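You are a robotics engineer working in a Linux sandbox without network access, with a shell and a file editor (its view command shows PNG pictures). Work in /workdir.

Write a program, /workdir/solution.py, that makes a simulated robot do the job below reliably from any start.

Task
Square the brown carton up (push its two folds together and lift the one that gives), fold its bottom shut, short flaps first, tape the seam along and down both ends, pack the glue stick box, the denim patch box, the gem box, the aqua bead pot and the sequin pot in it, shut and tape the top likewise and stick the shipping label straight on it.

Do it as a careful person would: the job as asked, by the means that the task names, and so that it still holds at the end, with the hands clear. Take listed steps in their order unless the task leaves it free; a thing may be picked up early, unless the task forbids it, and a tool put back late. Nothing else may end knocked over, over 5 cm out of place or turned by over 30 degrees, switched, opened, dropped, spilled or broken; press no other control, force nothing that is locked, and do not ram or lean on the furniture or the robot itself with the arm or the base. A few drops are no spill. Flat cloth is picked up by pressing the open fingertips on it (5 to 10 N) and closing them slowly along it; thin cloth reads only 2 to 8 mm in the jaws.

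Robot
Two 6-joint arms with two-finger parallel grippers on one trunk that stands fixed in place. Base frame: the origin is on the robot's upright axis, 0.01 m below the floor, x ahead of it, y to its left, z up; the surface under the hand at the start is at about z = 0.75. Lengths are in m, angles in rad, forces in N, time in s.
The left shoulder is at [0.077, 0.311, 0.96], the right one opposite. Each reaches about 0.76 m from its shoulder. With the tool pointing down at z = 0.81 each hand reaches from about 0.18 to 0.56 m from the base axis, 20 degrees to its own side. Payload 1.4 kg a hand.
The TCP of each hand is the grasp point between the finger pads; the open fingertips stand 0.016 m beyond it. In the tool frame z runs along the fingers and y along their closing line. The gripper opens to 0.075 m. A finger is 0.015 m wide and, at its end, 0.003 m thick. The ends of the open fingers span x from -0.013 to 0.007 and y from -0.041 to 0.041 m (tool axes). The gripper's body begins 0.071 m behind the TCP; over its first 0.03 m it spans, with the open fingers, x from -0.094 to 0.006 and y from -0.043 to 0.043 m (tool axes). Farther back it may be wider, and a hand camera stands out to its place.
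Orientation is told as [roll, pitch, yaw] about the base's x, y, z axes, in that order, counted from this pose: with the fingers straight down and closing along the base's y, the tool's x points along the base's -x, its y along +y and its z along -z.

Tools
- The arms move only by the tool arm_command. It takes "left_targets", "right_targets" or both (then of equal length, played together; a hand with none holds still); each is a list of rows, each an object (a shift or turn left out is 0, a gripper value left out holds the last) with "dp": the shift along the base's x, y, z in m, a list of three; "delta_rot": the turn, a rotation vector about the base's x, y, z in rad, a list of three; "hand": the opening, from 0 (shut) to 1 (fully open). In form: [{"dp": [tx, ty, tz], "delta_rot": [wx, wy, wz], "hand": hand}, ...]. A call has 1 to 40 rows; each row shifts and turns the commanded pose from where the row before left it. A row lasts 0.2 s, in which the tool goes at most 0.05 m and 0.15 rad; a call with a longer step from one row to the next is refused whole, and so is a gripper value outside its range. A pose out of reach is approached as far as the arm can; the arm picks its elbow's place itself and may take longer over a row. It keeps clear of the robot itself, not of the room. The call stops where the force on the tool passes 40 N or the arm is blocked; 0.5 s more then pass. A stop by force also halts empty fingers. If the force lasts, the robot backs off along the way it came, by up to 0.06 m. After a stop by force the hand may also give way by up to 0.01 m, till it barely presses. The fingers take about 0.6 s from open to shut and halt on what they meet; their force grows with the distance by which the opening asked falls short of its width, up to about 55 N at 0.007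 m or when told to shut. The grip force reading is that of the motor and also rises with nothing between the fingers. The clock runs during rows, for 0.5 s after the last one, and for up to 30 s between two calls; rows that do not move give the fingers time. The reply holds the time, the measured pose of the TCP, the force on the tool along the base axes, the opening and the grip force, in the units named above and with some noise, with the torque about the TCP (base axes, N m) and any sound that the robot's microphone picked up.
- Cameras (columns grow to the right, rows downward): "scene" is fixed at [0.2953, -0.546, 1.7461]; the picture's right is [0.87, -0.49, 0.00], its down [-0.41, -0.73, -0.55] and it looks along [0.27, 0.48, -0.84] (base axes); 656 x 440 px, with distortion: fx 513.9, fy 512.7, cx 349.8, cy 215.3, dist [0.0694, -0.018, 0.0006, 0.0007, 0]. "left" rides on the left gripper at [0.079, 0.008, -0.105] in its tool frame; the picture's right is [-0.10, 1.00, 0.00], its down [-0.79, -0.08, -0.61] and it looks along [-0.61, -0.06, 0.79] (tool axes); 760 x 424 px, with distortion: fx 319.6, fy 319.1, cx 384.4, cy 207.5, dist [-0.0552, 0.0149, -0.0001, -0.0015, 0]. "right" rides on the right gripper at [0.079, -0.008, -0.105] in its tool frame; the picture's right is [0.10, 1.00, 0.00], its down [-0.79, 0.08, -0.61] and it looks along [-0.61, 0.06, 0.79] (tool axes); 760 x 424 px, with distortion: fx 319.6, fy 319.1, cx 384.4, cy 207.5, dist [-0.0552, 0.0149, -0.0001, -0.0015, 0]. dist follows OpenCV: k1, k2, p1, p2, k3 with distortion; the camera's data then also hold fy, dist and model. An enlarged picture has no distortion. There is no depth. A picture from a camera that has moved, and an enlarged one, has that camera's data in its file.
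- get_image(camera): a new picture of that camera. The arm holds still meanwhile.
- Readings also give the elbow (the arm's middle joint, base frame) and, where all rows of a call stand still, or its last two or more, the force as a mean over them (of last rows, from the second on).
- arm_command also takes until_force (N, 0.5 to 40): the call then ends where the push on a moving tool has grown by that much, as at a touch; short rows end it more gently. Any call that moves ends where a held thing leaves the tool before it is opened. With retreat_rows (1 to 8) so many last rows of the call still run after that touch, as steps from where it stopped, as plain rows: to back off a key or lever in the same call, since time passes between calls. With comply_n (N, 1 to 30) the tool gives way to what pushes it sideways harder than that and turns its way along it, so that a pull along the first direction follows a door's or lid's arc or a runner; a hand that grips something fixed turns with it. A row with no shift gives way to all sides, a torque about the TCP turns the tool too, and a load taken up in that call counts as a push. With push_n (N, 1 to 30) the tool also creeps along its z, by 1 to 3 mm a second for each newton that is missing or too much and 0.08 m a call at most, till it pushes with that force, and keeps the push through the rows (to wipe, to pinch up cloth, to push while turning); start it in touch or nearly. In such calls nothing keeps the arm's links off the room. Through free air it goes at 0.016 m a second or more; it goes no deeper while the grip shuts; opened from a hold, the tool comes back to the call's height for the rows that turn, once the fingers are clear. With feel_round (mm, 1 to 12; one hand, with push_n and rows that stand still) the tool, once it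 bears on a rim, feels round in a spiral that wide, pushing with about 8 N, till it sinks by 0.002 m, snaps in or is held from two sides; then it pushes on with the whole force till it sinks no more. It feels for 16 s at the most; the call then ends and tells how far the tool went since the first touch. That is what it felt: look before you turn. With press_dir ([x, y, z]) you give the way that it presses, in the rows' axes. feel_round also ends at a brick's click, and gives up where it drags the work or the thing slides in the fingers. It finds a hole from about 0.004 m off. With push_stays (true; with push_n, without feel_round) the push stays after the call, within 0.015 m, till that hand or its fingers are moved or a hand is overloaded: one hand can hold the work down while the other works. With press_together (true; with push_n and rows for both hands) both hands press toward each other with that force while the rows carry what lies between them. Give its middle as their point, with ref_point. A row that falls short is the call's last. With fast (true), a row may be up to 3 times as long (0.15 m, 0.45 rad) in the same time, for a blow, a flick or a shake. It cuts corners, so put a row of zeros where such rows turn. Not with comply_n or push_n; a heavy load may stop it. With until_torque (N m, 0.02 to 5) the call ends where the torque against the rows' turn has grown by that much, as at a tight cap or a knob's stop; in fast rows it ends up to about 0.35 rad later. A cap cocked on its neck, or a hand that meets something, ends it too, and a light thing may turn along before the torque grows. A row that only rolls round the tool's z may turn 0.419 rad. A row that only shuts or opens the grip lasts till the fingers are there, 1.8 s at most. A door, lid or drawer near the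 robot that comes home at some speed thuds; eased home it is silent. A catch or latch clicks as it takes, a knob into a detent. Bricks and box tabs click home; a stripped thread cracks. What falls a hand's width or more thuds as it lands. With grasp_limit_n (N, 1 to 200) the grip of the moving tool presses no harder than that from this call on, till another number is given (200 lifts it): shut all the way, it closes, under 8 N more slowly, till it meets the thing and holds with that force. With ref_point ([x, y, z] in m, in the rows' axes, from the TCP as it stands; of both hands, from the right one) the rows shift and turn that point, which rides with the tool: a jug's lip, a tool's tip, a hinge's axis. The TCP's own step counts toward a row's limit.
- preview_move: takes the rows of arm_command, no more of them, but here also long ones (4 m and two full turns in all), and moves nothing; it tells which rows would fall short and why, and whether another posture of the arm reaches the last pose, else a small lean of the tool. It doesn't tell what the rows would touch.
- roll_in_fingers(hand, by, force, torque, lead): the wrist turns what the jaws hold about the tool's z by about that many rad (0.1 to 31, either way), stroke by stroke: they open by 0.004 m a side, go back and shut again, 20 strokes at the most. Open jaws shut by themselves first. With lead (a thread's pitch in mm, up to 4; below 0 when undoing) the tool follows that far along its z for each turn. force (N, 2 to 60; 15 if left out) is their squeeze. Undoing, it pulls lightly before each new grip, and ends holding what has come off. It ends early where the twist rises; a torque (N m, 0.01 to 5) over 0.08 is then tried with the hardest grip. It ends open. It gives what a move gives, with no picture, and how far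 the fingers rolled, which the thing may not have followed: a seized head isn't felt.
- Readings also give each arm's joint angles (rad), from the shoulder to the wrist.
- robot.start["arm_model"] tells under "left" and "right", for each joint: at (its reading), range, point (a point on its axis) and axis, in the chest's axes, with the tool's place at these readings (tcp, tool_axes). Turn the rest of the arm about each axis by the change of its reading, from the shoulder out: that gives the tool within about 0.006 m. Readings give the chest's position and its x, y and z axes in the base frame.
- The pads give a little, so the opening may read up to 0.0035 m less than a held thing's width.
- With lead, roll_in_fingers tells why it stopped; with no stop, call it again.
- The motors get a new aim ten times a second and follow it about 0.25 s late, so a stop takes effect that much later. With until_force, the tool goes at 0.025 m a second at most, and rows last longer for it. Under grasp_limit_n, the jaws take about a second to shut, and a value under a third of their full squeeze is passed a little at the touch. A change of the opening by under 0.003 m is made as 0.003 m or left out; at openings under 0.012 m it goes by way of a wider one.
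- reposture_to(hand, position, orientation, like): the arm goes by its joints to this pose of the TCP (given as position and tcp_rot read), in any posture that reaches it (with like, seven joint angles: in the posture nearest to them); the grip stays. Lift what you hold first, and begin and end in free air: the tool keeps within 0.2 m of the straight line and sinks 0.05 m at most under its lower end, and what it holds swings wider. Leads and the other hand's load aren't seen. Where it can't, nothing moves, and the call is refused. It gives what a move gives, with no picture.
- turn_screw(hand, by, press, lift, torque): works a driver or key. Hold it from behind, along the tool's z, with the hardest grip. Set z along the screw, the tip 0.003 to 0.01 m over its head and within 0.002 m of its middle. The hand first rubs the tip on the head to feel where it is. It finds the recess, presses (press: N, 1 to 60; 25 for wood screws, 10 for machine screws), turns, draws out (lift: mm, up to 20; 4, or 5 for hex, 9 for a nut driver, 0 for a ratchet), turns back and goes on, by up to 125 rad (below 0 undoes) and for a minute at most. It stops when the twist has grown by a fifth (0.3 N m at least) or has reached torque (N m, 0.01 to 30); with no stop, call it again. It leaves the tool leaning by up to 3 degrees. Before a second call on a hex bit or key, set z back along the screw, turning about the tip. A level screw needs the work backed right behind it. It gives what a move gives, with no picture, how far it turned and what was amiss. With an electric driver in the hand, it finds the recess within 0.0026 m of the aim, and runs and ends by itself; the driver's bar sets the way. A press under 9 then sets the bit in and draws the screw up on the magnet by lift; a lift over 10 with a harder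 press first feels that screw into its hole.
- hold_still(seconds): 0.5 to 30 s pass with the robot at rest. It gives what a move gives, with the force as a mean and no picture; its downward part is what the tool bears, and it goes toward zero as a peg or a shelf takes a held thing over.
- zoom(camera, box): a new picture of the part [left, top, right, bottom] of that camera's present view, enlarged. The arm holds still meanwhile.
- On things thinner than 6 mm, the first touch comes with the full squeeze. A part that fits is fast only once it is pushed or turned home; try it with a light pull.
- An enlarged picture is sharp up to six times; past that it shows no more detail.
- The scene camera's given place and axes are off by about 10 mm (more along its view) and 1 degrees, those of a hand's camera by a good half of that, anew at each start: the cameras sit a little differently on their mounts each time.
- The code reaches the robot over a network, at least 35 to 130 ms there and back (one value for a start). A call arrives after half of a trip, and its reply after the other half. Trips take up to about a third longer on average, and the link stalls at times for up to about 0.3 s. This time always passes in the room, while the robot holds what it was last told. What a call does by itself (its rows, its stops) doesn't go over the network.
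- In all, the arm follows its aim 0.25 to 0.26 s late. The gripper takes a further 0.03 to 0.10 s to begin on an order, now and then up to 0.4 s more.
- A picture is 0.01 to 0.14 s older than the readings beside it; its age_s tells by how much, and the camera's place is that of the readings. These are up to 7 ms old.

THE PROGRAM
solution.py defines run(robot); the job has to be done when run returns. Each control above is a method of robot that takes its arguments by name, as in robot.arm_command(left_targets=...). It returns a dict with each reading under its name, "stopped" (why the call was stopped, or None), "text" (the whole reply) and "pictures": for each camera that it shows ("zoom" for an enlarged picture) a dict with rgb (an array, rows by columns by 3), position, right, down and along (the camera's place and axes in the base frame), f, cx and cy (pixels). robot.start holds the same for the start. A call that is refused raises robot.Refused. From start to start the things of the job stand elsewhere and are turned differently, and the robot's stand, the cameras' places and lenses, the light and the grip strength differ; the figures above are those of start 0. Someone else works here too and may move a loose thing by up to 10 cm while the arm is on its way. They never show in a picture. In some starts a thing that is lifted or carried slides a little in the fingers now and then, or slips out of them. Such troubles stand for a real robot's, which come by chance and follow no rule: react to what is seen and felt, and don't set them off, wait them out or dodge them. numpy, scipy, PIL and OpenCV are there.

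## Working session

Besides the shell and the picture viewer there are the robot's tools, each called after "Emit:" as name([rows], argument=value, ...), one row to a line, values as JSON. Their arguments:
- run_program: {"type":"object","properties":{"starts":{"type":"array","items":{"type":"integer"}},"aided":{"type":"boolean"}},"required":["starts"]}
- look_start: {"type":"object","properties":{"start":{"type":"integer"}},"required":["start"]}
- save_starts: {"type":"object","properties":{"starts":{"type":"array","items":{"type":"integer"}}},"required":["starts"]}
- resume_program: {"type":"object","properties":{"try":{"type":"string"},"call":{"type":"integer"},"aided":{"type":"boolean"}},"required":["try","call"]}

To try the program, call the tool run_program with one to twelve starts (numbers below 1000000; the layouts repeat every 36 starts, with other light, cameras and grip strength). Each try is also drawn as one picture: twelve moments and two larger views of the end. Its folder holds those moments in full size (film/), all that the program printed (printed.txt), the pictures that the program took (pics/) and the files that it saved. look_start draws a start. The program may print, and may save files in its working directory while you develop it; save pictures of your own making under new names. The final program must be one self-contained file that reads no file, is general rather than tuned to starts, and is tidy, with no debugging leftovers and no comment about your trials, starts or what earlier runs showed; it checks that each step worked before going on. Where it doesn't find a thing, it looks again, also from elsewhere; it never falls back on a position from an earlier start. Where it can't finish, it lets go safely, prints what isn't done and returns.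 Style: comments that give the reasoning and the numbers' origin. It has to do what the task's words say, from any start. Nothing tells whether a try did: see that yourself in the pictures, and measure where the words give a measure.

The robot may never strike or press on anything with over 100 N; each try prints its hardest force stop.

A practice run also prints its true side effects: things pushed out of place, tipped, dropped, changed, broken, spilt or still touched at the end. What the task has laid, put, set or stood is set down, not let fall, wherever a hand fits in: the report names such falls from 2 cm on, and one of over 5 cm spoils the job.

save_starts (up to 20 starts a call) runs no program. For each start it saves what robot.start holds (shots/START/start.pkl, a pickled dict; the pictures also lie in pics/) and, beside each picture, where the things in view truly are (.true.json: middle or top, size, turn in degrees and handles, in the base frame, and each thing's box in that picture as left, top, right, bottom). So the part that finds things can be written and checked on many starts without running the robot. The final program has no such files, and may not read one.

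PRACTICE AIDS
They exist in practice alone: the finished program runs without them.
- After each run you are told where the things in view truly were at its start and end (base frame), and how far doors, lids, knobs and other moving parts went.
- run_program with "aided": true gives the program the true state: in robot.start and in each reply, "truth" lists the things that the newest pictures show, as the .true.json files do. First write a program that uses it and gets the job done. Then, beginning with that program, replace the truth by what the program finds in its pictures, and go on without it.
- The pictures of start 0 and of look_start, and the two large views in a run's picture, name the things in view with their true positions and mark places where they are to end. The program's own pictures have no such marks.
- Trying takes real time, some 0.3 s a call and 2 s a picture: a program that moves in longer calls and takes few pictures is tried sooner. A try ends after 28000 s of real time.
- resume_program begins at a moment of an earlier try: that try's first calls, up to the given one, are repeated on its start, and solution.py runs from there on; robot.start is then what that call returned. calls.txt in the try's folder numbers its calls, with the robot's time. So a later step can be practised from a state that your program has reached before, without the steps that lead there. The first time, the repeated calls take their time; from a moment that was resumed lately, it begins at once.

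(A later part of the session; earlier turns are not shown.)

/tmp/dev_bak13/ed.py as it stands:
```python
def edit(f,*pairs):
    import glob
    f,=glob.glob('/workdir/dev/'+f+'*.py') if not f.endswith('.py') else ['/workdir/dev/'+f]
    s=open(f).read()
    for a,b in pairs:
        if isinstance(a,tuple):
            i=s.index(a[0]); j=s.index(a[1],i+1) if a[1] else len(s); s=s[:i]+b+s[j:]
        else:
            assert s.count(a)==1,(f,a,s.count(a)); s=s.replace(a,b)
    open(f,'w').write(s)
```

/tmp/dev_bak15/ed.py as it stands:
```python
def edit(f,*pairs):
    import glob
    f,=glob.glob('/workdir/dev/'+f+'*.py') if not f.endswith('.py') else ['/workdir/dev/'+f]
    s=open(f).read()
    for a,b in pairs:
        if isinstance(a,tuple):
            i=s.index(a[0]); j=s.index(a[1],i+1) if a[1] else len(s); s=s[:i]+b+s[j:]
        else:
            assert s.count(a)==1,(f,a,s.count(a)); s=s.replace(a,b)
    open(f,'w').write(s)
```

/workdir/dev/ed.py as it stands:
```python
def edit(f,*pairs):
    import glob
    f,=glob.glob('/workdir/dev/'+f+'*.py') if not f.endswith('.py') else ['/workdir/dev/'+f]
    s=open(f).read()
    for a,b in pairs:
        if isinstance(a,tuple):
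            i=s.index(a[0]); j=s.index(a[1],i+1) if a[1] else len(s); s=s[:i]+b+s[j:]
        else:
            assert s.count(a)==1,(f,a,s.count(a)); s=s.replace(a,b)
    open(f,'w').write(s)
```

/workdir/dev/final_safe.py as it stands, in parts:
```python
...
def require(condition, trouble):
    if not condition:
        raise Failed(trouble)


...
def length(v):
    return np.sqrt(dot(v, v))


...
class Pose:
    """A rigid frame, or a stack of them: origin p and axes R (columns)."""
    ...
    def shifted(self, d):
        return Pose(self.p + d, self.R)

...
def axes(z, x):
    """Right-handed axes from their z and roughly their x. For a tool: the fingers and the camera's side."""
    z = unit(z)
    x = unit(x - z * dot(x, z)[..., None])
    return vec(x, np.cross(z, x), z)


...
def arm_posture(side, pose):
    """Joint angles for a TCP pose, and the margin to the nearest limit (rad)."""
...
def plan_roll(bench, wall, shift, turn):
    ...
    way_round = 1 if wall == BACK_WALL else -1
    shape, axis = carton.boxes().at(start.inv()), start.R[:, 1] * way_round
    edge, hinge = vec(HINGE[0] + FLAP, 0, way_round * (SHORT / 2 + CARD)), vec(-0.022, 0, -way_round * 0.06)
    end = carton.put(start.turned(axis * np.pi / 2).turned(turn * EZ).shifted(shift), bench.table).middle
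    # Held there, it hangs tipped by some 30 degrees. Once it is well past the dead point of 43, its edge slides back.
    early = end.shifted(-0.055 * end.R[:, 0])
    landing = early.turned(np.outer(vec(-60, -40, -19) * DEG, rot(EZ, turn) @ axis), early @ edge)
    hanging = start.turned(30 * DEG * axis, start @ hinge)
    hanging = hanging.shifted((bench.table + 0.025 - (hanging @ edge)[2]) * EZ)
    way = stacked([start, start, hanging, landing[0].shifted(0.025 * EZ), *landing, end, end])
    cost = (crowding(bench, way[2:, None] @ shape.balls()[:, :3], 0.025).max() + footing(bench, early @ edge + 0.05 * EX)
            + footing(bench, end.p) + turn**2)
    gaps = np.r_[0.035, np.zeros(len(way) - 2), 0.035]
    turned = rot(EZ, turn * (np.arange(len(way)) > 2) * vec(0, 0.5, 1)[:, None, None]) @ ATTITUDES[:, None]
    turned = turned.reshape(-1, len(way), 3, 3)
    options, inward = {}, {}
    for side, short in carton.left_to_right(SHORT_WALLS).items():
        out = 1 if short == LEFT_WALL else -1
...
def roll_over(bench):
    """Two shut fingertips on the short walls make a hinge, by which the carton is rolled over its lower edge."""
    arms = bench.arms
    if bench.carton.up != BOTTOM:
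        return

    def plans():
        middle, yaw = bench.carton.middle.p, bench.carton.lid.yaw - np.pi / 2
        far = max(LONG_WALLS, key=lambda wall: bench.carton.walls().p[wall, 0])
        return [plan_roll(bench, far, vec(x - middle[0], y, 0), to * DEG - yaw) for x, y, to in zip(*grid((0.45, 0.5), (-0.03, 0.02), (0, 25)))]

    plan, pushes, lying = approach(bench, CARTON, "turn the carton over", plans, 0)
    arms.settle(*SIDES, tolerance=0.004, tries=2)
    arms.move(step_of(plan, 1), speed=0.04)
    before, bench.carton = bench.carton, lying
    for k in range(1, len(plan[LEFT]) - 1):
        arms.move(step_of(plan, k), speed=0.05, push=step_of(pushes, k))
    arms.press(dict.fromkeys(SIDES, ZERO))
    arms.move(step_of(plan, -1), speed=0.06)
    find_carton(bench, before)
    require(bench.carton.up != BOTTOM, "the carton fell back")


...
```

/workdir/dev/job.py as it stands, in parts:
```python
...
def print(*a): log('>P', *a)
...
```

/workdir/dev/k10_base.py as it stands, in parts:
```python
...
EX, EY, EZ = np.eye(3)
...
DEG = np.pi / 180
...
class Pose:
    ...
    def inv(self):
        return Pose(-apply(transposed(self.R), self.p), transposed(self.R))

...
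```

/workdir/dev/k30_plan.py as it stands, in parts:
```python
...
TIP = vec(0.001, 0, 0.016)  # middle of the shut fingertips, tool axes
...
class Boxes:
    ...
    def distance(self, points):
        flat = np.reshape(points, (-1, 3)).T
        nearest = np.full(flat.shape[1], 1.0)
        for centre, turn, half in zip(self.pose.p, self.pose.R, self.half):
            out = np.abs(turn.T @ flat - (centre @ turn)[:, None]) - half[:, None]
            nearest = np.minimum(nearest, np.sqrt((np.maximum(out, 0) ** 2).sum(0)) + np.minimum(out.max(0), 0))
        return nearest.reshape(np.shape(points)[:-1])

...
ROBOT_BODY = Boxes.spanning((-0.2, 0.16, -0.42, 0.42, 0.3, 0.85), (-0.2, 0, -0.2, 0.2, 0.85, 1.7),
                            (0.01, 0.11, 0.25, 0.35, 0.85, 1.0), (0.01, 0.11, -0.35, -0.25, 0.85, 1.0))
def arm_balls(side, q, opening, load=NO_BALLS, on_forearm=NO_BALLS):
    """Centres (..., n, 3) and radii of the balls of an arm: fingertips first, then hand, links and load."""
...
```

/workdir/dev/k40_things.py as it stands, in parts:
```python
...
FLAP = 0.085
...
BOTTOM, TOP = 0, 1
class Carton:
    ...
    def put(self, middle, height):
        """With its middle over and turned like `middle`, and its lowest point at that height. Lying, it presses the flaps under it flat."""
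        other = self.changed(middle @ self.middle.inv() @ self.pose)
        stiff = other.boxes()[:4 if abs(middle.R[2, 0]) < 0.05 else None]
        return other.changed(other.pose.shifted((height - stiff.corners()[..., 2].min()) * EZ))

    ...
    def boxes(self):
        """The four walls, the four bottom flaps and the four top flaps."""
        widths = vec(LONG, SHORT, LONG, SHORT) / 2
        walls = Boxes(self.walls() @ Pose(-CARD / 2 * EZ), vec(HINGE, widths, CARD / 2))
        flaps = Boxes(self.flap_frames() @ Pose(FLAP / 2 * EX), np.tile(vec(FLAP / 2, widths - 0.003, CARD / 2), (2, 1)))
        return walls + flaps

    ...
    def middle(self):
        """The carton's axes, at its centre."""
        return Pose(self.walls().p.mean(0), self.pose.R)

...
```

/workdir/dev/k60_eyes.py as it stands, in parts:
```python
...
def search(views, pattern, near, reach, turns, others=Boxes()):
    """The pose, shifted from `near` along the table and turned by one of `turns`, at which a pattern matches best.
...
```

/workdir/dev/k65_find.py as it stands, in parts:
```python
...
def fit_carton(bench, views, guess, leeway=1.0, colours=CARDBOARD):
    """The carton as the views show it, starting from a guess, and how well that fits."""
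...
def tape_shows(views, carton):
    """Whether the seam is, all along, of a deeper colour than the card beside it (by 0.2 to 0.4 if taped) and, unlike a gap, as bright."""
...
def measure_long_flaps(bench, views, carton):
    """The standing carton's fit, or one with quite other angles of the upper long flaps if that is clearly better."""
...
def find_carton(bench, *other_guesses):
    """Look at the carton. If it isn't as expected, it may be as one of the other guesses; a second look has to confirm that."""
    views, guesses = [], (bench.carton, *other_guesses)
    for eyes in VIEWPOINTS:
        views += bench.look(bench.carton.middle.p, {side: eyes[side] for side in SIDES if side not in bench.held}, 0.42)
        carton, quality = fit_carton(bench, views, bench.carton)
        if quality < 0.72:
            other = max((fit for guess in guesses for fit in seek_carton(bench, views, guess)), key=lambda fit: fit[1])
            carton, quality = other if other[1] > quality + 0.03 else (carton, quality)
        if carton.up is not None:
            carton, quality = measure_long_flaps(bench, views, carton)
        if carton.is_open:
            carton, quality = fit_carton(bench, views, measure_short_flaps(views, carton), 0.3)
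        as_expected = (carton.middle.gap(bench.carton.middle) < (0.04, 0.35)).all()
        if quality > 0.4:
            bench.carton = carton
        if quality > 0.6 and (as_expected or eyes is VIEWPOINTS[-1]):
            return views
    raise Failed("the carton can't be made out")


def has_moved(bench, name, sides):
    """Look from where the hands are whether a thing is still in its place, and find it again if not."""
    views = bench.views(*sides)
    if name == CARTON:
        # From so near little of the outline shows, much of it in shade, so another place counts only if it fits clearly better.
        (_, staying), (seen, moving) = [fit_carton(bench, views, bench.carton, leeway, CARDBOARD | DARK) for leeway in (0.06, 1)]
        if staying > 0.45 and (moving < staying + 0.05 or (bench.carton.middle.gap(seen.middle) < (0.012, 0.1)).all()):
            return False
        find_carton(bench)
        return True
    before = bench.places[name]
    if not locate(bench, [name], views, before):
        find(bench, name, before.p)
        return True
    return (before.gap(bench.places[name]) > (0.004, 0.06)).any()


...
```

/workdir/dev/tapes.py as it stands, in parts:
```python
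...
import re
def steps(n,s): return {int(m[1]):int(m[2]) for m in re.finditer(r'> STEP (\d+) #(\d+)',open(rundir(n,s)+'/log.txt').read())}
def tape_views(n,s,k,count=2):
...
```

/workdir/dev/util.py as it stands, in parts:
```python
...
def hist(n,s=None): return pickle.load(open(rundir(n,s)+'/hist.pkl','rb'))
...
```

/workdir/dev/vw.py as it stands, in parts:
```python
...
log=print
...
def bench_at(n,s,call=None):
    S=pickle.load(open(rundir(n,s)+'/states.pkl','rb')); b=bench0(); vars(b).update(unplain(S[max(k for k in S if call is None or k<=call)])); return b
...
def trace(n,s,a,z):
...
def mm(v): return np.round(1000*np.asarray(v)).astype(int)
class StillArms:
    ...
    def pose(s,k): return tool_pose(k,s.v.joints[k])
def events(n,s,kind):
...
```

View /workdir/dev/m.png

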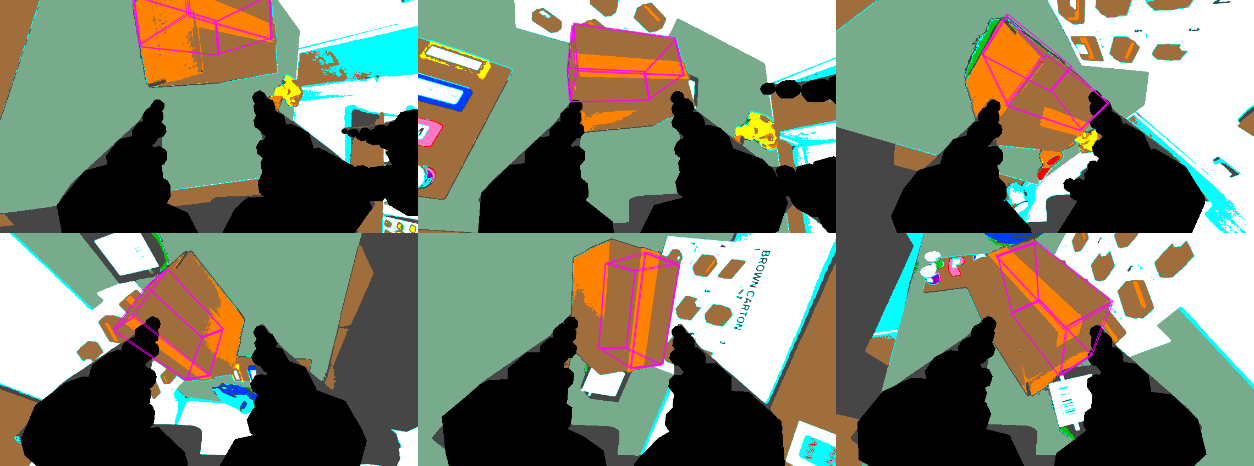

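```bash
cd /workdir && cat > /tmp/s7.py <<'E'
exec(open('/workdir/dev/vw.py').read())
H=hist(78,1023)
for h in H:
    if 534<=h['n']<=541:
        S=Pose(*h['sent']['left'])
        print(h['n'],np.round(h['left_joint angles'],2),mm(h['left_position']),'sent',mm(S.p),h.get('stopped'),[l for l in h.get('text','').split('\n') if 'short' in l or 'reach' in l or 'clear' in l][:2])
print(h.keys())
E
python3 /tmp/s7.py; sed -n 536,538p runs/078_start1023/calls.txt | cut -c1-300;  cat dev/k20_arms.py | sed -n 1,158p
```

```text
534 [ 1.03  0.16  0.    2.68 -0.97  1.95 -0.44] [330   6 902] sent [328   7 899] None []
535 [ 1.02  0.16  0.    2.68 -0.98  1.95 -0.44] [332   5 904] sent [347 -19 972] None []
536 [ 1.02 -0.13  0.    2.56 -0.46  1.93 -0.44] [325  13 956] sent [ 339   -7 1036] None []
537 [ 0.9  -0.39  0.    2.73 -0.39  1.36 -0.63] [270  22 951] sent [ 267    2 1014] None []
538 [ 0.9  -0.31  0.    2.79 -0.56  1.33 -0.63] [268  17 937] sent [ 272   -4 1001] None []
539 [ 0.59 -0.18  0.    2.68 -0.5   1.03 -0.73] [332  48 935] sent [ 345   23 1004] None []
540 [ 0.35  0.07  0.    2.53 -0.65  0.86 -0.84] [416  79 935] sent [417  51 986] None []
541 [ 0.34  0.25  0.    2.57 -0.86  0.84 -0.85] [418  80 891] sent [409  56 927] None []
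dict_keys(['stopped', 'text', 't', 'left_position', 'left_tcp_rot', 'left_ft_force', 'left_moment', 'left_gripper_width', 'left_grasp_force', 'left_joint angles', 'left_elbow', 'right_position', 'right_tcp_rot', 'right_ft_force', 'right_moment', 'right_gripper_width', 'right_grasp_force', 'right_joint angles', 'right_elbow', "right joints allow a turn about the tool's z of", 'chest position', 'chest axes', 'stops so far', 'truth', 'n', 'call', 'aim', 'sent', 'push', 'wanted', 'going', 'trim', 'offset', 'width', 'point', 'burden', 'root'])
536 1131.8 s arm_command
537 1136.3 s arm_command
538 1137.6 s arm_command


# ----------------------------------------------------------------------------
# Moving the arms
# ----------------------------------------------------------------------------
ROW_TIME, MAX_ROWS, FULL_OPENING = 0.2, 40, 0.075
ROW_LIMIT = vec(0.049, 0.147)
JOINT_STIFFNESS = vec(80, 80, 80, 10, 10, 10)  # N m per rad between command and reading
# Friction leaves each joint this far (rad) behind its command, and farther per N m that it bears.
JOINT_LAG = vec(0.008, 0.007, 0.006, 0.015, 0.013, 0.015)
LAG_PER_TORQUE = vec(0.002, 0.0022, 0.0026, 0.008, 0.012, 0.012)
MAX_TRIM = vec(4, 4, 4, 1.5, 1.5, 0.5) / JOINT_STIFFNESS  # so that a blocked hand presses some 10 N harder at most
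# The links give behind their motors, unseen by the readings but seen by the hand cameras.
JOINT_FLEX = vec(0.05, 0.045, 0.02, 0.6, 0.7, 0.85) * DEG  # per N m
JOINT_PLAY = vec(0.14, 0.1, 0.12, 0.03, 0.09, 0.04) * DEG


def give(motor_torque):
    return JOINT_FLEX * motor_torque + JOINT_PLAY * np.tanh(motor_torque / 0.05)


def hand_value(width):
    return float(np.clip(width / FULL_OPENING, 0, 1))


class Arms:
    """Absolute moves of the true hands on top of the robot's relative rows.

    `aim` is where a hand is wanted. What is `sent` differs from it, joint by joint, by the joint's
    zero offset, by the lag that friction causes in the direction that the joint is `going`, by the
    bend that makes the soft joint exert the wanted `push`, and by a `trim` from the readings.
    """

    def __init__(self, robot):
        self.robot, self.reply = robot, robot.start
        self.width = {side: self.opening(side) for side in SIDES}
        self.point = {side: TIP for side in SIDES}  # where the push acts, in tool axes
        self.burden = {side: (ZERO, ZERO) for side in SIDES}  # the force that holds a load up, and where it acts
        self.berth = 0.0  # grows when the robot cuts a move short to keep clear of itself, so that the next plan differs
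        self.aim, self.sent, self.going, self.trim, self.push, self.wanted = {}, {}, {}, {}, {}, {}
        for side in SIDES:
            self.resync(side)

    def resync(self, side):
        """After a stop the robot takes the read pose as its command."""
        self.sent[side] = read_pose(self.reply, side)
        self.aim[side] = self.pose(side)
        self.going[side], self.trim[side], self.push[side] = np.zeros(6), np.zeros(6), ZERO
        self.wanted[side] = self.joints(side)

    def anchor(self, side):
        """After a row that fell short the robot's command is unknown; this sets it outright. For free air."""
        self.resync(side)
        try:
            self.reply = self.robot.reposture_to(hand=side, position=self.reply[side + "_position"],
                                                 orientation=self.reply[side + "_tcp_rot"],
                                                 like=self.reply[side + "_joint angles"])
        except self.robot.Refused:
            pass

    def joints(self, side, reading=None):
        """The true joint angles, for the newest or a given reading of the TCP."""
        read = arm_posture(side, read_pose(self.reply, side) if reading is None else reading)[0]
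        torque = JOINT_STIFFNESS * (arm_posture(side, self.sent[side])[0] - read) - weight_torque(side, read)
        return read + JOINT_ZERO[side] - give(torque)

    def pose(self, side):
        return tool_pose(side, self.joints(side))

    def force(self, side):
        return np.array(self.reply.get(side + "_mean force", self.reply[side + "_ft_force"]))

    def opening(self, side):
        return self.reply[side + "_gripper_width"]

    def _lead(self, side, goal, push):
        q, room = arm_posture(side, goal)
        if room < -0.05 and room < margin(side, self.aim[side]) - 0.01:
            raise Failed(f"the {side} hand can't reach {np.round(goal.p, 3)}")
        extra = bearing(side, q, [(push, self.point[side]), self.burden[side]])
        torque = extra - weight_torque(side, q)
        q = q + extra / JOINT_STIFFNESS
        change = q - self.wanted[side]
        self.going[side] = np.clip(self.going[side] + change / 0.008, -1, 1)
        self.trim[side] = self.trim[side] * np.exp(-np.abs(change) / 0.2)
        self.aim[side], self.push[side], self.wanted[side] = goal, push, q
        lag = (JOINT_LAG + LAG_PER_TORQUE * np.abs(torque)) * self.going[side] + self.trim[side]
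        q = q - JOINT_ZERO[side] + lag + give(torque + lag * JOINT_STIFFNESS)
        return tool_pose(side, np.clip(q, JOINT_LOW + (0.005, 0.005, 0.3, 0.005, 0.005, 0.005), JOINT_HIGH - 0.005))

    def play(self, paths, widths=None, push=None, **options):
        """Run lists of poses, one per row. `push` gives, per hand, the force that it is to exert by the last row."""
        widths, push = widths or {}, push or {}
        paths = {**{side: [self.aim[side]] for side in {**widths, **push}}, **paths}
        count = max(map(len, paths.values()))
        self.width.update(widths)
        pushes = {side: np.linspace(self.push[side], push.get(side, self.push[side]), count + 1)[1:] for side in paths}
        steps, last = [], dict(self.sent)
        for i in range(count):
            goal = {side: self._lead(side, path[min(i, len(path) - 1)], pushes[side][i])
                    for side, path in paths.items()}
            n = int(max((last[side].gap(goal[side]) / ROW_LIMIT).max() for side in paths)) + 1
            steps += [{side: last[side].toward(goal[side], (k + 1) / n) for side in paths} for k in range(n)]
            last = goal
        for first in range(0, len(steps), MAX_ROWS):
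            rows = {side: [] for side in paths}
            for step in steps[first:first + MAX_ROWS]:
                for side, goal in step.items():
                    here, self.sent[side] = self.sent[side], goal
                    rows[side].append({"dp": (goal.p - here.p).tolist(), "delta_rot": here.turn_to(goal).tolist(),
                                       **({"hand": hand_value(widths[side])} if side in widths else {})})
            self._send(rows, options)

    def _send(self, rows, options):
        self.reply = self.robot.arm_command(**{side + "_targets": rows[side] for side in rows}, **options)
        moving = any("dp" in each[0] for each in rows.values())
        if self.reply["stopped"] or moving and "out of reach" in self.reply["text"]:
            for side in rows:
                self.resync(side)
            self.berth = min(self.berth + 0.003 * ("would meet" in self.reply["text"]), 0.006)
            raise Failed(f"a move was cut short ({self.reply['stopped'] or 'out of reach'})")

    def move(self, goals, widths=None, speed=0.18, **options):
        """Straight moves through one or more waypoints per hand, played together, easing out."""
        goals = {side: [g] if isinstance(g, Pose) and not g.shape else list(g) for side, g in goals.items()}
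        count = max(map(len, goals.values()))
        points = {side: stacked([self.aim[side]] + g + g[-1:] * (count - len(g))) for side, g in goals.items()}
        step = (speed * ROW_TIME, min(0.13, 6 * speed * ROW_TIME))
        rows = np.max([(p[:-1].gap(p[1:]) / step).max(-1) for p in points.values()], 0)
        marks = np.r_[0, np.cumsum(rows + 1e-6)]
        tail = min(0.7, 0.5 * marks[-1])
        cruise = marks[-1] - tail
        times = np.r_[np.linspace(0, cruise, int(cruise) + 2)[1:], cruise + 0.7 * tail, marks[-1]]
        share, leg = np.modf(np.minimum(np.interp(times, marks, np.arange(count + 1)), count - 1e-9))
        leg = leg.astype(int)
        return self.play({side: p[leg].toward(p[leg + 1], share) for side, p in points.items()}, widths, **options)

    def press(self, push, rows=3):
        """Change the pushes without going anywhere."""
        return self.play({side: [self.aim[side]] * rows for side in push}, push=push)

    def jaws(self, widths, **options):
        """Open or shut fingers. A row that does nothing else lasts till they are there."""
        self.width.update(widths)
        self._send({side: [{"hand": hand_value(width)}] for side, width in widths.items()}, options)

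    def settle(self, *sides, tolerance=0.002, tries=4):
        """Trim the commands until the hands are at their aims. For hands that nothing fixed holds back."""
        for _ in range(tries):
            off = [side for side in sides if length(self.pose(side).p - self.aim[side].p) > tolerance]
            if not off:
                return
            for side in off:
                error = arm_posture(side, self.aim[side])[0] - self.joints(side)
                # A joint that is led the right way and still short needs more lead.
                self.trim[side] = np.clip(self.trim[side] + error * np.where(self.going[side] * error > 0, 0.8, 0.3), -MAX_TRIM, MAX_TRIM)
                self.going[side] = np.clip(self.going[side] + error / 0.008, -1, 1)
            self.play({side: [self.aim[side]] * 2 for side in off})
```

```bash
cd /workdir && grep -n "PINCH_FORCE" dev/k*.py | cut -c1-200 | head -3; sed -n '/^FINGER_BALLS/,/^def route/p' dev/k30_plan.py | head -130
```

```text
dev/k70_carton.py:14:PINCH_FORCE, SLIDE_FORCE = 12.0, 8.0
dev/k70_carton.py:318:    pushes = {side: PINCH_FORCE * inward[side] * (gaps == 0)[:, None] for side in SIDES}
FINGER_BALLS = np.array([[1, 1, 12, 4], [0, 2, 0, 6], [-11, 1, -2, 5], [-1, 3, -16, 7], [-24, 2, -16, 6],
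                         [-4, 7, -33, 11], [-22, 5, -32, 9], [-41, 4, -34, 9], [-62, 6, -46, 9],
                         [-8, 12, -56, 16], [-44, 12, -56, 16], [-80, 12, -57, 16]]) / 1000
HAND_BALLS = np.array([[-18, 26, -76, 18], [-18, -26, -76, 18], [-70, 26, -76, 18], [-70, -26, -76, 18],
                       [-44, 0, -100, 32], [-44, 0, -132, 32], [-44, 0, -166, 36],
                       [83, 0, -123, 29], [45, 0, -120, 12], [12, 0, -115, 12]]) / 1000
LINK_BALLS = [np.array([[0, 0, 140, 50], [0, 0, 205, 50], [0, 0, 264, 62]]) / 1000,
              np.array([[-45, 0, 60, 42], [-32, 0, 115, 40], [-19, 0, 170, 40], [-9, 0, 212, 42]]) / 1000,
              np.array([[0, 0, 0, 48], [-35, 0, 38, 32], [-62, 0, 74, 44]]) / 1000]
ELBOW_ROOM = np.array([[-58, 0, 33, 64]]) / 1000  # on top of the forearm, where preview_move wants more room than that
AT_TIP = 6  # so many of the first balls make up the fingertips


class Boxes:
    """Oriented boxes: a stack of poses with their half sizes."""

    def __init__(self, pose=Pose(np.zeros((0, 3))), half=np.zeros((0, 3))):
        self.pose = Pose(np.reshape(pose.p, (-1, 3)), np.reshape(pose.R, (-1, 3, 3)))
        self.half = np.reshape(half, (-1, 3))

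    @classmethod
    def spanning(cls, *ranges):
        """From (x0, x1, y0, y1, z0, z1) for each box."""
        ranges = np.reshape(ranges, (-1, 3, 2))
        return cls(Pose(ranges.mean(-1)), np.ptp(ranges, axis=-1) / 2)

    def __add__(self, other):
        pose = Pose(np.vstack([self.pose.p, other.pose.p]), np.vstack([self.pose.R, other.pose.R]))
        return Boxes(pose, np.vstack([self.half, other.half]))

    def __getitem__(self, index):
        return Boxes(self.pose[index], self.half[index])

    def at(self, pose):
        return Boxes(pose @ self.pose, self.half)

    def distance(self, points):
        flat = np.reshape(points, (-1, 3)).T
        nearest = np.full(flat.shape[1], 1.0)
        for centre, turn, half in zip(self.pose.p, self.pose.R, self.half):
            out = np.abs(turn.T @ flat - (centre @ turn)[:, None]) - half[:, None]
            nearest = np.minimum(nearest, np.sqrt((np.maximum(out, 0) ** 2).sum(0)) + np.minimum(out.max(0), 0))
        return nearest.reshape(np.shape(points)[:-1])

    def hide(self, eye, points):
        """Which points lie behind one of the boxes, taken as thin sheets."""
        near, far = self.pose.inv() @ eye, self.pose.inv() @ points[..., None, :]
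        share = near[:, 2:] / (near[:, 2:] - far[..., 2:])
        return ((np.abs(share - 0.5) < 0.5) & (np.abs(near + share * (far - near)) < self.half)).all(-1).any(-1)

    def corners(self):
        return self.pose[:, None] @ (self.half[:, None] * vec(*grid(*[(-1, 1)] * 3)))

    def balls(self, size=0.02):
        """Balls that fill the boxes, for things that a hand carries."""
        found = []
        for pose, half in zip(self.pose, self.half):
            radius = np.clip(half.min(), 0.005, size)
            inner = np.maximum(half - radius, 0)
            points = vec(*grid(*[np.linspace(-h, h, int(np.ceil(h / size - 0.2)) + 1) for h in inner]))
            found.append(np.c_[pose @ (points - points.mean(0)), np.full(len(points), radius)])
        return np.vstack(found)


HOPELESS = 40.0  # score of a stroke that is out of reach or would collide
NO_BALLS = np.zeros((0, 4))
# The stand, the trunk and the two arms' bases, as preview_move outlines them.
ROBOT_BODY = Boxes.spanning((-0.2, 0.16, -0.42, 0.42, 0.3, 0.85), (-0.2, 0, -0.2, 0.2, 0.85, 1.7),
                            (0.01, 0.11, 0.25, 0.35, 0.85, 1.0), (0.01, 0.11, -0.35, -0.25, 0.85, 1.0))


def arm_balls(side, q, opening, load=NO_BALLS, on_forearm=NO_BALLS):
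    """Centres (..., n, 3) and radii of the balls of an arm: fingertips first, then hand, links and load."""
    frames = link_frames(side, q[..., None, :])
    fingers = np.repeat(FINGER_BALLS + (0, opening / 2, 0, 0), 2, 0)
    fingers[1::2, 1] *= -1
    parts = [(frames[3], np.vstack([fingers, HAND_BALLS])), *zip(frames[2::-1], LINK_BALLS[::-1]),
             (frames[1], on_forearm), (frames[3], load)]
    return (np.concatenate([frame @ balls[:, :3] for frame, balls in parts], -2),
            np.concatenate([balls[:, 3] for _, balls in parts]))


class Arm:
    """An arm with its jaws at an `opening`, carrying the balls `load` and exerting `efforts`. `berth` is added room to the robot itself."""

    def __init__(self, side, opening, load, efforts, berth):
        self.side, self.opening, self.load, self.berth = side, opening, load, berth
        self.efforts = [(force, point) for force, point in efforts if force.any()]

    def true_balls(self, q):
        return arm_balls(self.side, q, self.opening, self.load)

    def sent_balls(self, q):
        """Where its command lies. The robot keeps clear of itself by that, and cuts short the rows that don't."""
        bend = bearing(self.side, q, self.efforts) / JOINT_STIFFNESS if self.efforts else 0
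        centres, radii = arm_balls(self.side, q + bend - JOINT_ZERO[self.side], self.opening, on_forearm=ELBOW_ROOM)
        return centres - ROOT_SHIFT[self.side], radii + self.berth

    def at(self, pose):
        q = arm_posture(self.side, pose)[0]
        return self.true_balls(q), self.sent_balls(q)


def gaps_between(balls, fixed_balls):
    (centres, radii), (others, sizes) = balls, fixed_balls
    squared = dot(centres, centres)[..., None] + dot(others, others) - 2 * centres @ others.T
    return np.sqrt(np.abs(squared)) - radii[:, None] - sizes


class Space:
    """What an `arm` has to keep clear of.

    `avoid` is never to be touched. `work` may be touched by the fingertips and the load, and come the
    closer to the hand the nearer it is to the tips. `other` holds the other arm's balls, if it is near.
    """

    def __init__(self, arm, avoid, work=Boxes(), other=None):
        self.side, self.arm, self.avoid, self.work, self.other = arm.side, arm, avoid, work, other

    def spare(self, q, firmness=1):
        """By how much (m) each posture is clearer than it needs to be. Overlaps with `avoid` count `firmness` times."""
        (centres, radii), sent = self.arm.true_balls(q), self.arm.sent_balls(q)
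        own = slice(AT_TIP, len(radii) - len(self.arm.load))
        from_tip = length(centres[..., own, :] - centres[..., :2, :].mean(-2, keepdims=True)) - self.arm.opening / 2
        gaps = (self.avoid + ROBOT_BODY).distance(centres) - radii
        spares = [np.minimum(gaps, firmness * gaps) - 0.012,
                  self.work.distance(centres[..., own, :]) - radii[own] - np.clip(0.15 * (from_tip - 0.06), -0.005, 0.012),
                  3 * (ROBOT_BODY.distance(sent[0]) - sent[1] - 0.013)]
        if self.other:
            # The robot wants some 0.015 round the links, 0.03 to a finger, and each command leads by 0.006 for friction.
```

```bash
cd /workdir && cat > /tmp/s7.py <<'E'
exec(open('/workdir/dev/vw.py').read())
import re
b=bench_at(78,1023,499)
for h,c,P in trace(78,1023,534,541):
    q=arm_posture(LEFT,P[LEFT])[0]; ce,ra=arm_balls(LEFT,q,0)
    d=c.boxes().distance(ce)-ra; db=ROBOT_BODY.distance(ce)-ra
    A=Pose(*h['aim']['left']); qa=arm_posture(LEFT,A)[0]; qs=arm_posture(LEFT,Pose(*h['sent']['left']))[0]
    print(h['n'],'z',P[LEFT].R[:,2].round(2),'tipC',mm(c.middle.inv()@(P[LEFT]@TIP)),mm(c.middle.inv()@(P[RIGHT]@TIP)),'cart',mm(d[6:].min()),d[6:].argmin()+6,'body',mm(db.min()),db.argmin(),'dq',np.round(q-qa,2),'lead',np.round(qs-qa,2))
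# all rolls: largest hand error, outcome
for d in sorted(sum([glob.glob(f'/workdir/runs/{r}_start*') for r in ('069','070','072','073','078')],[])):
    t=open(d+'/log.txt').read(); m=re.search(r'> STEP 6.*?(?=> STEP 7|\Z)',t,re.S)
    if not m: continue
    L=[l for l in m.group(0).split('\n') if 'L[' in l and 'R[' in l]
    e=np.array([[list(map(int,x.split())) for x in re.findall(r' e\[([-\d ]+)\]',l)] for l in L])
    ts=[x for l in L for x in re.findall(r' t(\d+) ',l)]
    print(d[-9:].replace('start','').strip('t_'),int(length(e[:,0]).max()),int(length(e[:,1]).max()),re.findall(r'over ([\d.]+)',m.group(0))[-1:],','.join(ts[-6:]),end=' | ')
E
python3 /tmp/s7.py | tr -d "'[]"
```

```text
534 z  0.78 -0.55 -0.29 tipC -23 120 -59  -20 -133  -54 cart 17 8 body 38 43 dq -0.    0.01 -0.   -0.02 -0.01 -0.   lead -0.    0.   -0.02  0.01 -0.02 -0.03
535 z  0.78 -0.55 -0.3  tipC -20 121 -56  -21 -134  -52 cart 16 8 body 39 43 dq -0.01  0.01 -0.   -0.01 -0.01 -0.   lead -0.02 -0.03 -0.08 -0.18 -0.05 -0.04
536 z  0.75 -0.54 -0.39 tipC -27 122 -51  -23 -134  -47 cart 11 8 body 51 41 dq -0.01  0.03  0.01  0.05 -0.04 -0.   lead -0.02 -0.03 -0.07 -0.1  -0.05 -0.04
537 z  0.41 -0.81 -0.41 tipC -34 125 -56  -25 -131  -46 cart 16 9 body 42 41 dq -0.01  0.04  0.01  0.07  0.    0.   lead  0.01 -0.02 -0.01 -0.11 -0.07 -0.04
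538 z  0.39 -0.84 -0.38 tipC -24 125 -50  -25 -132  -47 cart 15 8 body 35 34 dq -0.    0.02  0.    0.07 -0.03  0.   lead  0.01 -0.   -0.02 -0.19 -0.07 -0.04
539 z  0.38 -0.84 -0.39 tipC -21 125 -49  -24 -131  -47 cart 14 8 body 50 41 dq  0.    0.03  0.    0.08 -0.02  0.01 lead  0.02 -0.   -0.07 -0.09 -0.09 -0.04
540 z  0.45 -0.84 -0.31 tipC -17 124 -42  -25 -131  -46 cart 18 8 body 51 41 dq -0.01  0.01 -0.    0.    0.02 -0.   lead  0.03  0.   -0.06 -0.15 -0.1  -0.04
541 z  0.43 -0.84 -0.32 tipC  -6 124 -57  -21 -131  -50 cart 18 8 body 47 41 dq -0.01  0.01 -0.01  0.03  0.   -0.01 lead  0.03 -0.   -0.02 -0.15 -0.1  -0.04
9_36 14 12 2.1 151,151,152,164,179,180 | 9_38 24 8 2.6 41,41,29,19,0,0 | 9_39 30 10 2.3 156,157,160,162,180,180 | 9_40 20 11 2.3 36,37,26,14,3,0 | 9_41 28 10 2.1 155,156,158,165,179,180 | 9_42 43 86 2.4 180,180,180,180,168,151 | 9_44 28 12 2.2 141,142,152,165,178,180 | 9_46 18 8 2.1 151,151,155,163,178,180 | 9_48 18 8 2.3 143,143,155,168,180,180 | 9_49 36 17 2.3 146,149,163,173,180,180 | 9_51 31 14 2.3 145,146,156,164,178,180 | 9_52 28 9 2.3 150,155,157,167,180,180 | 0_54 20 9 2.3  | 0_55 41 7 2.2  | 0_60 27 9 2.0  | 0_61 33 16 2.4 121,135,148,164,178,180 | 0_62 23 10 2.1 149,149,156,163,179,180 | 0_63 17 7 2.5 152,157,161,169,180,180 | 0_64 64 81 2.1 161,165,180,179,176,180 | 0_68 19 10 2.2  | 0_69 9 11 2.0 139,140,150,164,178,180 | 0_70 36 12 2.1 139,148,157,163,179,180 | 2_37 23 18 2.9 123,154,157,162,168,180 | 2_43 20 7 2.5 130,149,163,179,180,180 | 2_45 34 11 2.6 153,156,162,167,179,180 | 2_50 48 17 2.5  | 2_56 14 12 2.3 151,153,156,167,180,180 | 2_57 29 8 2.9 126,124,146,161,177,180 | 2_60 24 7 2.6 40,39,25,15,1,0 | 2_63 20 7 2.7 136,136,152,161,179,180 | 2_66 15 10 2.6 137,137,153,164,178,180 | 2_67 25 8 2.8 46,44,34,18,4,0 | 2_69 31 9 2.7 133,155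,162,176,180,180 | 2_71 22 8 2.3 125,146,162,178,180,180 | 100 40 15 2.6 141,143,157,166,176,180 | 101 45 22 2.3 119,143,162,172,180,180 | 103 34 18 2.5 116,112,119,141,176,180 | 104 40 20 1.4 47,47,35,17,3,0 | 106 35 12 2.7 126,124,143,157,177,180 | 112 30 35 1.6 58,57,56,72,90,90 | 113 14 9 2.2  | 117 27 9 2.6  | 119 29 13 2.5 145,155,154,163,175,180 | 125 34 9 2.5 48,49,25,14,4,0 | 130 29 10 2.4 34,18,14,1,0,0 | 1008 24 14 2.3 143,144,145,161,176,180 | 1009 31 16 2.8 30,28,16,11,0,0 | 1010 61 38 2.7  | 1012 32 10 3.3 141,150,166,176,180,180 | 1013 34 9 3.0 125,136,150,165,178,180 | 1014 27 12 2.2  | 1015 11 8 2.3 150,154,153,162,178,180 | 1023 34 13 3.5 116,108,105,106,110,90 | 1032 20 12 2.4  | 1065 15 5 2.6 142,142,152,162,179,180 | 112 15 8 3.1 32,31,26,14,2,0 | 131 23 19 2.3  | 
```

```bash
cd /workdir && grep -n "find_carton(bench, " dev/k*.py | cut -c1-160; sed -n '/^def upright/,/^def crowding/p;/^def carry_by_flap/,/^def plan_shoves/p;/^def choose_site/,/^def plan_roll/p' dev/k70_carton.py; grep -n "def axes" -A5 dev/k10_base.py; grep -n "find_carton" -A12 dev/job.py | cut -c1-240 | head -40
```

```text
dev/k65_find.py:225:def find_carton(bench, *other_guesses):
dev/k70_carton.py:87:    find_carton(bench, squared.sheared(50 * DEG), flat)
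dev/k70_carton.py:152:    find_carton(bench, before)
dev/k70_carton.py:205:    find_carton(bench, before)
dev/k70_carton.py:243:    find_carton(bench, before)
dev/k70_carton.py:345:    find_carton(bench, before)
dev/k75_flaps.py:73:    find_carton(bench, before)
dev/k75_flaps.py:149:    find_carton(bench, before)
dev/k80_tape.py:200:    views = find_carton(bench, ajar)
def upright(x, y, yaw, end):
    """The pose of the carton's middle when it stands with `end` up. At yaw 0 a long wall faces the robot."""
    return Pose(vec(x, y, 0), rot(EZ, yaw) @ rot(EY, np.pi / 2 if end == BOTTOM else -np.pi / 2))


def crowding(bench, points, gap):
def carry_by_flap(bench, goals, end):
    """Set the carton's middle at the best of the `goals` (poses with their costs)."""
    arms = bench.arms
    plan, carried = approach(bench, CARTON, "carry the carton", lambda: sum((plan_carries(bench, *goal, end) for goal in goals), []), FLAP_OPENING)
    (side, stroke), = plan.items()
    grip_flaps(bench, plan)
    before, bench.carton = bench.carton, carried
    arms.move({side: stroke[2:-1]}, speed=0.1)
    arms.jaws({side: FLAP_OPENING})
    arms.move({side: arms.aim[side] @ stroke[-2].inv() @ stroke[-1]}, speed=0.1)
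    find_carton(bench, before)


def plan_shoves(bench, way, spot, inward):
def choose_site(bench, posture, rate, wish):
    """The best place for the carton, its score and how cramped it is. `rate` scores the work there, and sites near `wish` are tried first."""
    x, y, yaw = grid(np.arange(0.34, 0.55, 0.02), np.arange(-0.24, 0.15, 0.02), np.arange(-27, 64, 5) * DEG)
    sites = planar(x, y, 0, yaw)
    cramped = crowding(bench, sites[:, None] @ bench.carton.put(posture, bench.table).boxes().balls(0.03)[:, :3], 0.035)
    costs, best = wish(x, y, yaw / DEG) + cramped + footing(bench, sites.p), (HOPELESS, None)
    for _ in range(25):
        k = costs.argmin()
        if costs[k] + 2 > best[0]:
            break
        score = rate(bench.supposing(carton=bench.carton.put(sites[k] @ posture, bench.table)))
        best = min(best, (costs[k] + score, sites[k] @ posture, score, cramped[k]), key=lambda scored: scored[0])
        costs += min(score, 4) * np.exp(-(length(vec(x - x[k], y - y[k], 0.25 * (yaw - yaw[k]))) / 0.03) ** 2)
    require(best[1] is not None, "there is no room for the carton")
    return best[1:]


def wish_to_stay(bench):
    (x0, y0, _), yaw0 = bench.carton.middle.p, bench.carton.lid.yaw / DEG - 90
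    return lambda x, y, yaw: ((x - x0) / 0.08) ** 2 + ((y - y0) / 0.08) ** 2 + ((yaw - yaw0) / 30) ** 2


def rate_standing_up(bench, end):
    goals = [upright(*bench.carton.middle.p[:2], yaw, end) for yaw in np.arange(0, 360, 30) * DEG]
    return min(score for goal in goals for score, _ in plan_carries(bench, goal, 0, end))


def bring_carton(bench, end, rate, wish):
    """Get the carton to where the work ahead can be done: carried by a flap with `end` up, or if that is None, slid as it is."""
    if end is not None and bench.carton.flaps[end].min() > 25 * DEG:
        end = None
    if end not in (None, bench.carton.up) and rate_standing_up(bench, end) > 3:
        bring_carton(bench, None, lambda there: rate_standing_up(there, end), lambda x, y, yaw: ((x - 0.46) / 0.06) ** 2 + ((y + 0.04) / 0.1) ** 2 + ((yaw - 21) / 20) ** 2)
    middle = bench.carton.middle
    posture = Pose(R=rot(EZ, np.arctan(middle.R[0, 1] / middle.R[1, 1])) @ middle.R) if end is None else upright(0, 0, 0, end)
    site, score, cramped = choose_site(bench, posture, rate, wish)
    # What the wrist can't do in one go is done by way of another pose, the less readily the more often.
    for detour in (1.5, 3, 6, 12, None):
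        if end in (None, bench.carton.up) and rate(bench) + footing(bench, bench.carton.middle.p) < score + footing(bench, site.p) + (detour or 12) ** 0.7:
            return
        require(detour, "the carton can't be brought to where the hands reach it")
        if end is None:
            slide_carton(bench, [(site, 0), (bench.carton.middle.toward(site, 0.5), detour + cramped)])
        else:
            carry_by_flap(bench, [(site.turned(turn * EZ).shifted(shift), 0.3 * abs(wrap(turn, np.pi)) + (detour + cramped) * (abs(wrap(turn, np.pi)) + length(shift) > 0.01))
                                  for turn in np.arange(0, 360, 30) * DEG for shift in (ZERO, 0.05 * EX, -0.05 * EY)], end)


def plan_roll(bench, wall, shift, turn):
141:def axes(z, x):
142-    """Right-handed axes from their z and roughly their x. For a tool: the fingers and the camera's side."""
143-    z = unit(z)
144-    x = unit(x - z * dot(x, z)[..., None])
145-    return vec(x, np.cross(z, x), z)
146-
19:_find_carton, _has_moved, _locate, _check_gun = find_carton, has_moved, locate, check_gun_in_hand
20:def find_carton(b, *g):
21-    n0, exp, err, views = len(VIEWLOG), b.carton, None, []
22:    try: views = _find_carton(b, *g)
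23-    except Failed as e: err = e
24-    t = truth_carton(b, n0, exp)
25-    EVENTS.append(dict(kind='carton', n=b.robot.n, views=(n0, len(VIEWLOG)), exp=plain(exp), guesses=plain(g), got=plain(b.carton), truth=plain(t), step=b.step, state=b.robot.state_fn()))
26-    if t is not None:
27-        text, bad = differ(b.carton, t)
28-        log(f'> #{b.robot.n} C', show(t), '| moved', differ(t, exp)[0], '| seen', text, 'BAD' * int(bad), err or '')
29-        if SUBST and (bad or err):
30-            t.flaps[(exp.flaps == np.pi / 2) & (np.abs(t.flaps - np.pi / 2) < 0.1)] = np.pi / 2
31-            if t.up is not None: t = t.put(Pose(t.middle.p, axes(t.pose.R[:, 2] * (1, 1, 0), EZ * t.pose.R[2, 0])), b.table)
32-            b.carton, err = t, None
33-    if err: raise err
34-    return views
```

```bash
cd /workdir && grep -h '^>P' runs/0{69,70,72,73,78}_*/log.txt | cut -c4-110 | sed 's/row [0-9]*/row/' | sort | uniq -c | sort -rn | head -40; grep -h 'BAD' runs/0{69,70,72,73,78}_*/log.txt | grep -c . ; grep 'seen.* r[4-9][0-9] \|seen.* r1[0-9][0-9] ' runs/0{69,70,72,73,78}_*/log.txt | cut -d: -f1 | uniq -c
```

```text
     10 While packing: the carton can't be made out.
      7 While taping the bottom: the carton can't be made out.
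      6 While taping the bottom: the tape does not hold the seam shut.
      6 While sticking the label on: the label feeder can't be seen.
      6 While packing: there is no way to reach the glue stick box.
      4 While taping the top: there is no way to steady the carton.
      4 While taping the top: a move was cut short (out of reach).
      4 While taping the bottom: there is no way to take the tape gun.
      4 While packing: the aqua bead pot (upside down) can't be seen.
      4 While packing: a move was cut short (stopped in row (left hand): the held thing left the tool; the comman
      3 While packing: the glue stick box has got to where it is hard to reach.
      3 While finding the things: the board can't be seen.
      2 While taping the top: the roller has left the seam.
      2 While taping the top: a move was cut short (stopped in row (right hand): the held thing left the tool; th
      2 While taping the bottom: the tape was not heard to run all the way.
      2 While putting the tape gun back: a move was cut short (stopped in row (right hand): the held thing left t
      2 While packing: the carton has got to where it is hard to reach.
      2 While packing: the aqua bead pot (upside down) has got to where it is hard to reach.
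      2 While packing: not all things are in the carton.
      2 While folding the short top flaps: a short flap springs back.
      2 While folding the long top flaps: the fingertip slid off its place on a long flap.
      1 While turning the carton over: the carton fell back.
      1 While turning the carton over: the carton can't be made out.
      1 While taping the bottom: the tape gun is no longer in the right hand.
      1 While taping the bottom: the roller has left the seam.
      1 While taping the bottom: the left hand has no clear way to [ 0.437 -0.035  0.933].
      1 While taping the bottom: the jaws missed the flap.
      1 While taping the bottom: the carton can't be brought to where the hands reach it.
      1 While taping the bottom: a move was cut short (stopped in row (right hand): the held thing left the tool;
      1 While sticking the label on: the label stayed on its feeder.
      1 While sticking the label on: a move was cut short (stopped in row (left hand): the force on the tool pass
      1 While packing: the sequin pot can't be seen.
      1 While packing: the jaws missed the flap.
      1 While packing: the glue stick box is no longer in the left hand.
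      1 While packing: the gem box can't be seen.
      1 While packing: the carton can't be brought to where the hands reach it.
      1 While packing: the aqua bead pot is no longer in the left hand.
      1 While laying the tape gun ready: a move was cut short (stopped in row (right hand): the held thing left t
      1 While folding the short top flaps: the carton can't be brought to where the hands reach it.
      1 While folding the short bottom flaps: there is no way to bend a flap.
89
     33 runs/073_start112/log.txt
      9 runs/078_start1023/log.txt
```

```bash
cd /workdir && python3 - <<'E'
exec(open('/workdir/dev/ed.py').read())
edit('k65',("""        if carton.up is not None:
            carton, quality = measure_long_flaps(bench, views, carton)
""","""        if carton.up is None and carton.flaps[BOTTOM].min() > 80 * DEG:
            # Lying or upturned, its outline is much the same, but only upturned does it have the tape on top.
            middle = Pose(carton.middle @ (FLAP / 2 * EX), axes(np.cross(carton.pose.R[:, 1], EZ), -EZ))
            upturned = fit_carton(bench, views, carton.put(middle, bench.table))
            carton, quality = upturned if tape_shows(views, upturned[0]) else (carton, quality)
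        if carton.up is not None:
            carton, quality = measure_long_flaps(bench, views, carton)
"""))
edit('k70',("bench.table + 0.025 - (hanging @ edge)[2]) * EZ)\n","bench.table + 0.04 - (hanging @ edge)[2]) * EZ)  # the pressing wrists sag by up to that much\n"),
("landing[0].shifted(0.025 * EZ)","landing[0].shifted(0.04 * EZ)"),
("    before, bench.carton = bench.carton, lying\n","    bench.carton = lying\n"),
("""    find_carton(bench, before)
    require(bench.carton.up != BOTTOM""","""    find_carton(bench)
    require(bench.carton.up != BOTTOM"""))
E
cat > /tmp/s6.py <<'E'
exec(open('/workdir/dev/vw.py').read())
for rs in sys.argv[1:]:
  for d in sorted(glob.glob(f'/workdir/runs/{rs}_start*')):
    n,s=os.path.basename(d).split('_start'); s=int(s)
    try: E=[x for x in events(n,s,'carton') if x[0]['step']==6 and x[0]['exp'].up is None][:1]
    except Exception: continue
    for e,load in E:
        b,V=load(); b.carton=e['exp']; it=iter(V*3); b.look=lambda *a:[next(it),next(it)]
        try: k=len(find_carton(b))
        except Failed as x: k='F'
        t=e['truth']; print(s,k,b.carton.up,t and t.up,t and int(mm(length(b.carton.middle.p-t.middle.p))),end=' | ',flush=True)
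E
python3 /tmp/s6.py 078 070 > /tmp/o1 & python3 /tmp/s6.py 073 072 > /tmp/o2; wait; cat /tmp/o1 /tmp/o2 | sed 's/None/-/g'; echo; W=170 dev/X 78 1008 7 7
```

```text
1008 2 - - 5 | 1009 2 - - 4 | 1010 4 - - 1 | 1012 2 - - 2 | 1013 2 - - 2 | 1014 2 - - 2 | 1015 2 - - 1 | 1023 4 0 0 2 | 1032 2 - - 5 | 1065 2 - - 2 | 112 2 - - 3 | 131 2 - - 5 | 54 2 - - 2 | 55 2 - - 3 | 60 2 - - 4 | 61 2 - - 4 | 62 2 - - 2 | 63 2 - - 1 | 64 4 - - 2 | 68 2 - - 7 | 69 2 - - 3 | 70 2 - - 3 | 100 2 - - 2 | 101 2 - - 4 | 103 2 - - 4 | 104 4 0 0 2 | 106 2 - - 3 | 112 F - - 12 | 113 2 - - 2 | 117 2 - - 5 | 119 2 - - 1 | 125 2 - - 3 | 130 2 - - 2 | 37 2 - - 4 | 43 2 - - 2 | 45 2 - - 7 | 50 2 - - 2 | 56 2 - - 1 | 57 2 - - 2 | 60 2 - - 5 | 63 2 - - 1 | 66 2 - - 3 | 67 2 - - 5 | 69 2 - - 2 | 71 2 - - 3 | 
> STEP 7 #578 t=1170
> #595 C (.380,-.037,54) up1 c91 90,90,90,90 1,-0,1,1 | moved d[0 3 1] r1 c-0 f6@6 
> #618 C (.375,-.035,52) up1 c91 90,90,90,90 1,-25,1,-25 | moved d[-10 -1 1] r1 c-1 f-2@6 
> #622 locate denim patch box True [7 3 -1] 0
> #622 has_moved denim patch box
> #626 has_moved denim patch box
> #645 C (.379,-.032,54) up1 c91 90,90,90,90 1,-25,1,-25 | moved d[-1 0 1] r1 c-1 f-2@6 
> #650 locate glue stick box True [6 -3 -1] 0
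> #650 has_moved glue stick box
> #654 locate glue stick box True [6 -4 -1] 0
> #674 C (.379,-.032,54) up1 c91 90,90,90,90 1,-25,1,-25 | moved d[-6 -3 1] r0 c-1 f-2@6 
> #700 C (.380,-.032,54) up1 c91 90,90,90,90 1,-25,1,-25 | moved d[-4 -3 1] r0 c-1 f-3@6 
> #705 locate gem box False [-1 -1 -1] -1
> #709 locate gem box False [-1 -1 -1] -1
> #714 locate gem box False [-1 -1 -1] -1
> #721 locate gem box False [-1 -1 -1] -1
>P While packing: the gem box can't be seen.
> #734 C (.380,-.032,54) up1 c91 90,90,90,90 1,-25,1,-25 | moved d[-6 -2 1] r0 c-1 f-3@6 
> #781 locate gem box (upside down) True [3 -1 -1] -1 [.561 .195 .739] 0
> #786 locate gem box (upside down) True [6 -1 -1] -1
> #805 C (.379,-.034,53) up1 c91 90,90,90,90 1,-25,1,-25 | moved d[-6 -5 1] r0 c-1 f-2@6 
> #810 locate sequin pot False [0 -3 -1] 0
> #814 locate sequin pot False [0 -3 -1] 0
> #817 locate sequin pot False [0 -3 -1] 0
> #824 locate sequin pot False [0 -3 -1] 0
>P While packing: the sequin pot can't be seen.
> #838 C (.379,-.034,53) up1 c91 90,90,90,90 1,-25,1,-25 | moved d[-6 -2 1] r0 c-1 f-3@6 
> #875 locate sequin pot False [0 0 0] 0 [.638 .241 .739] 0
```

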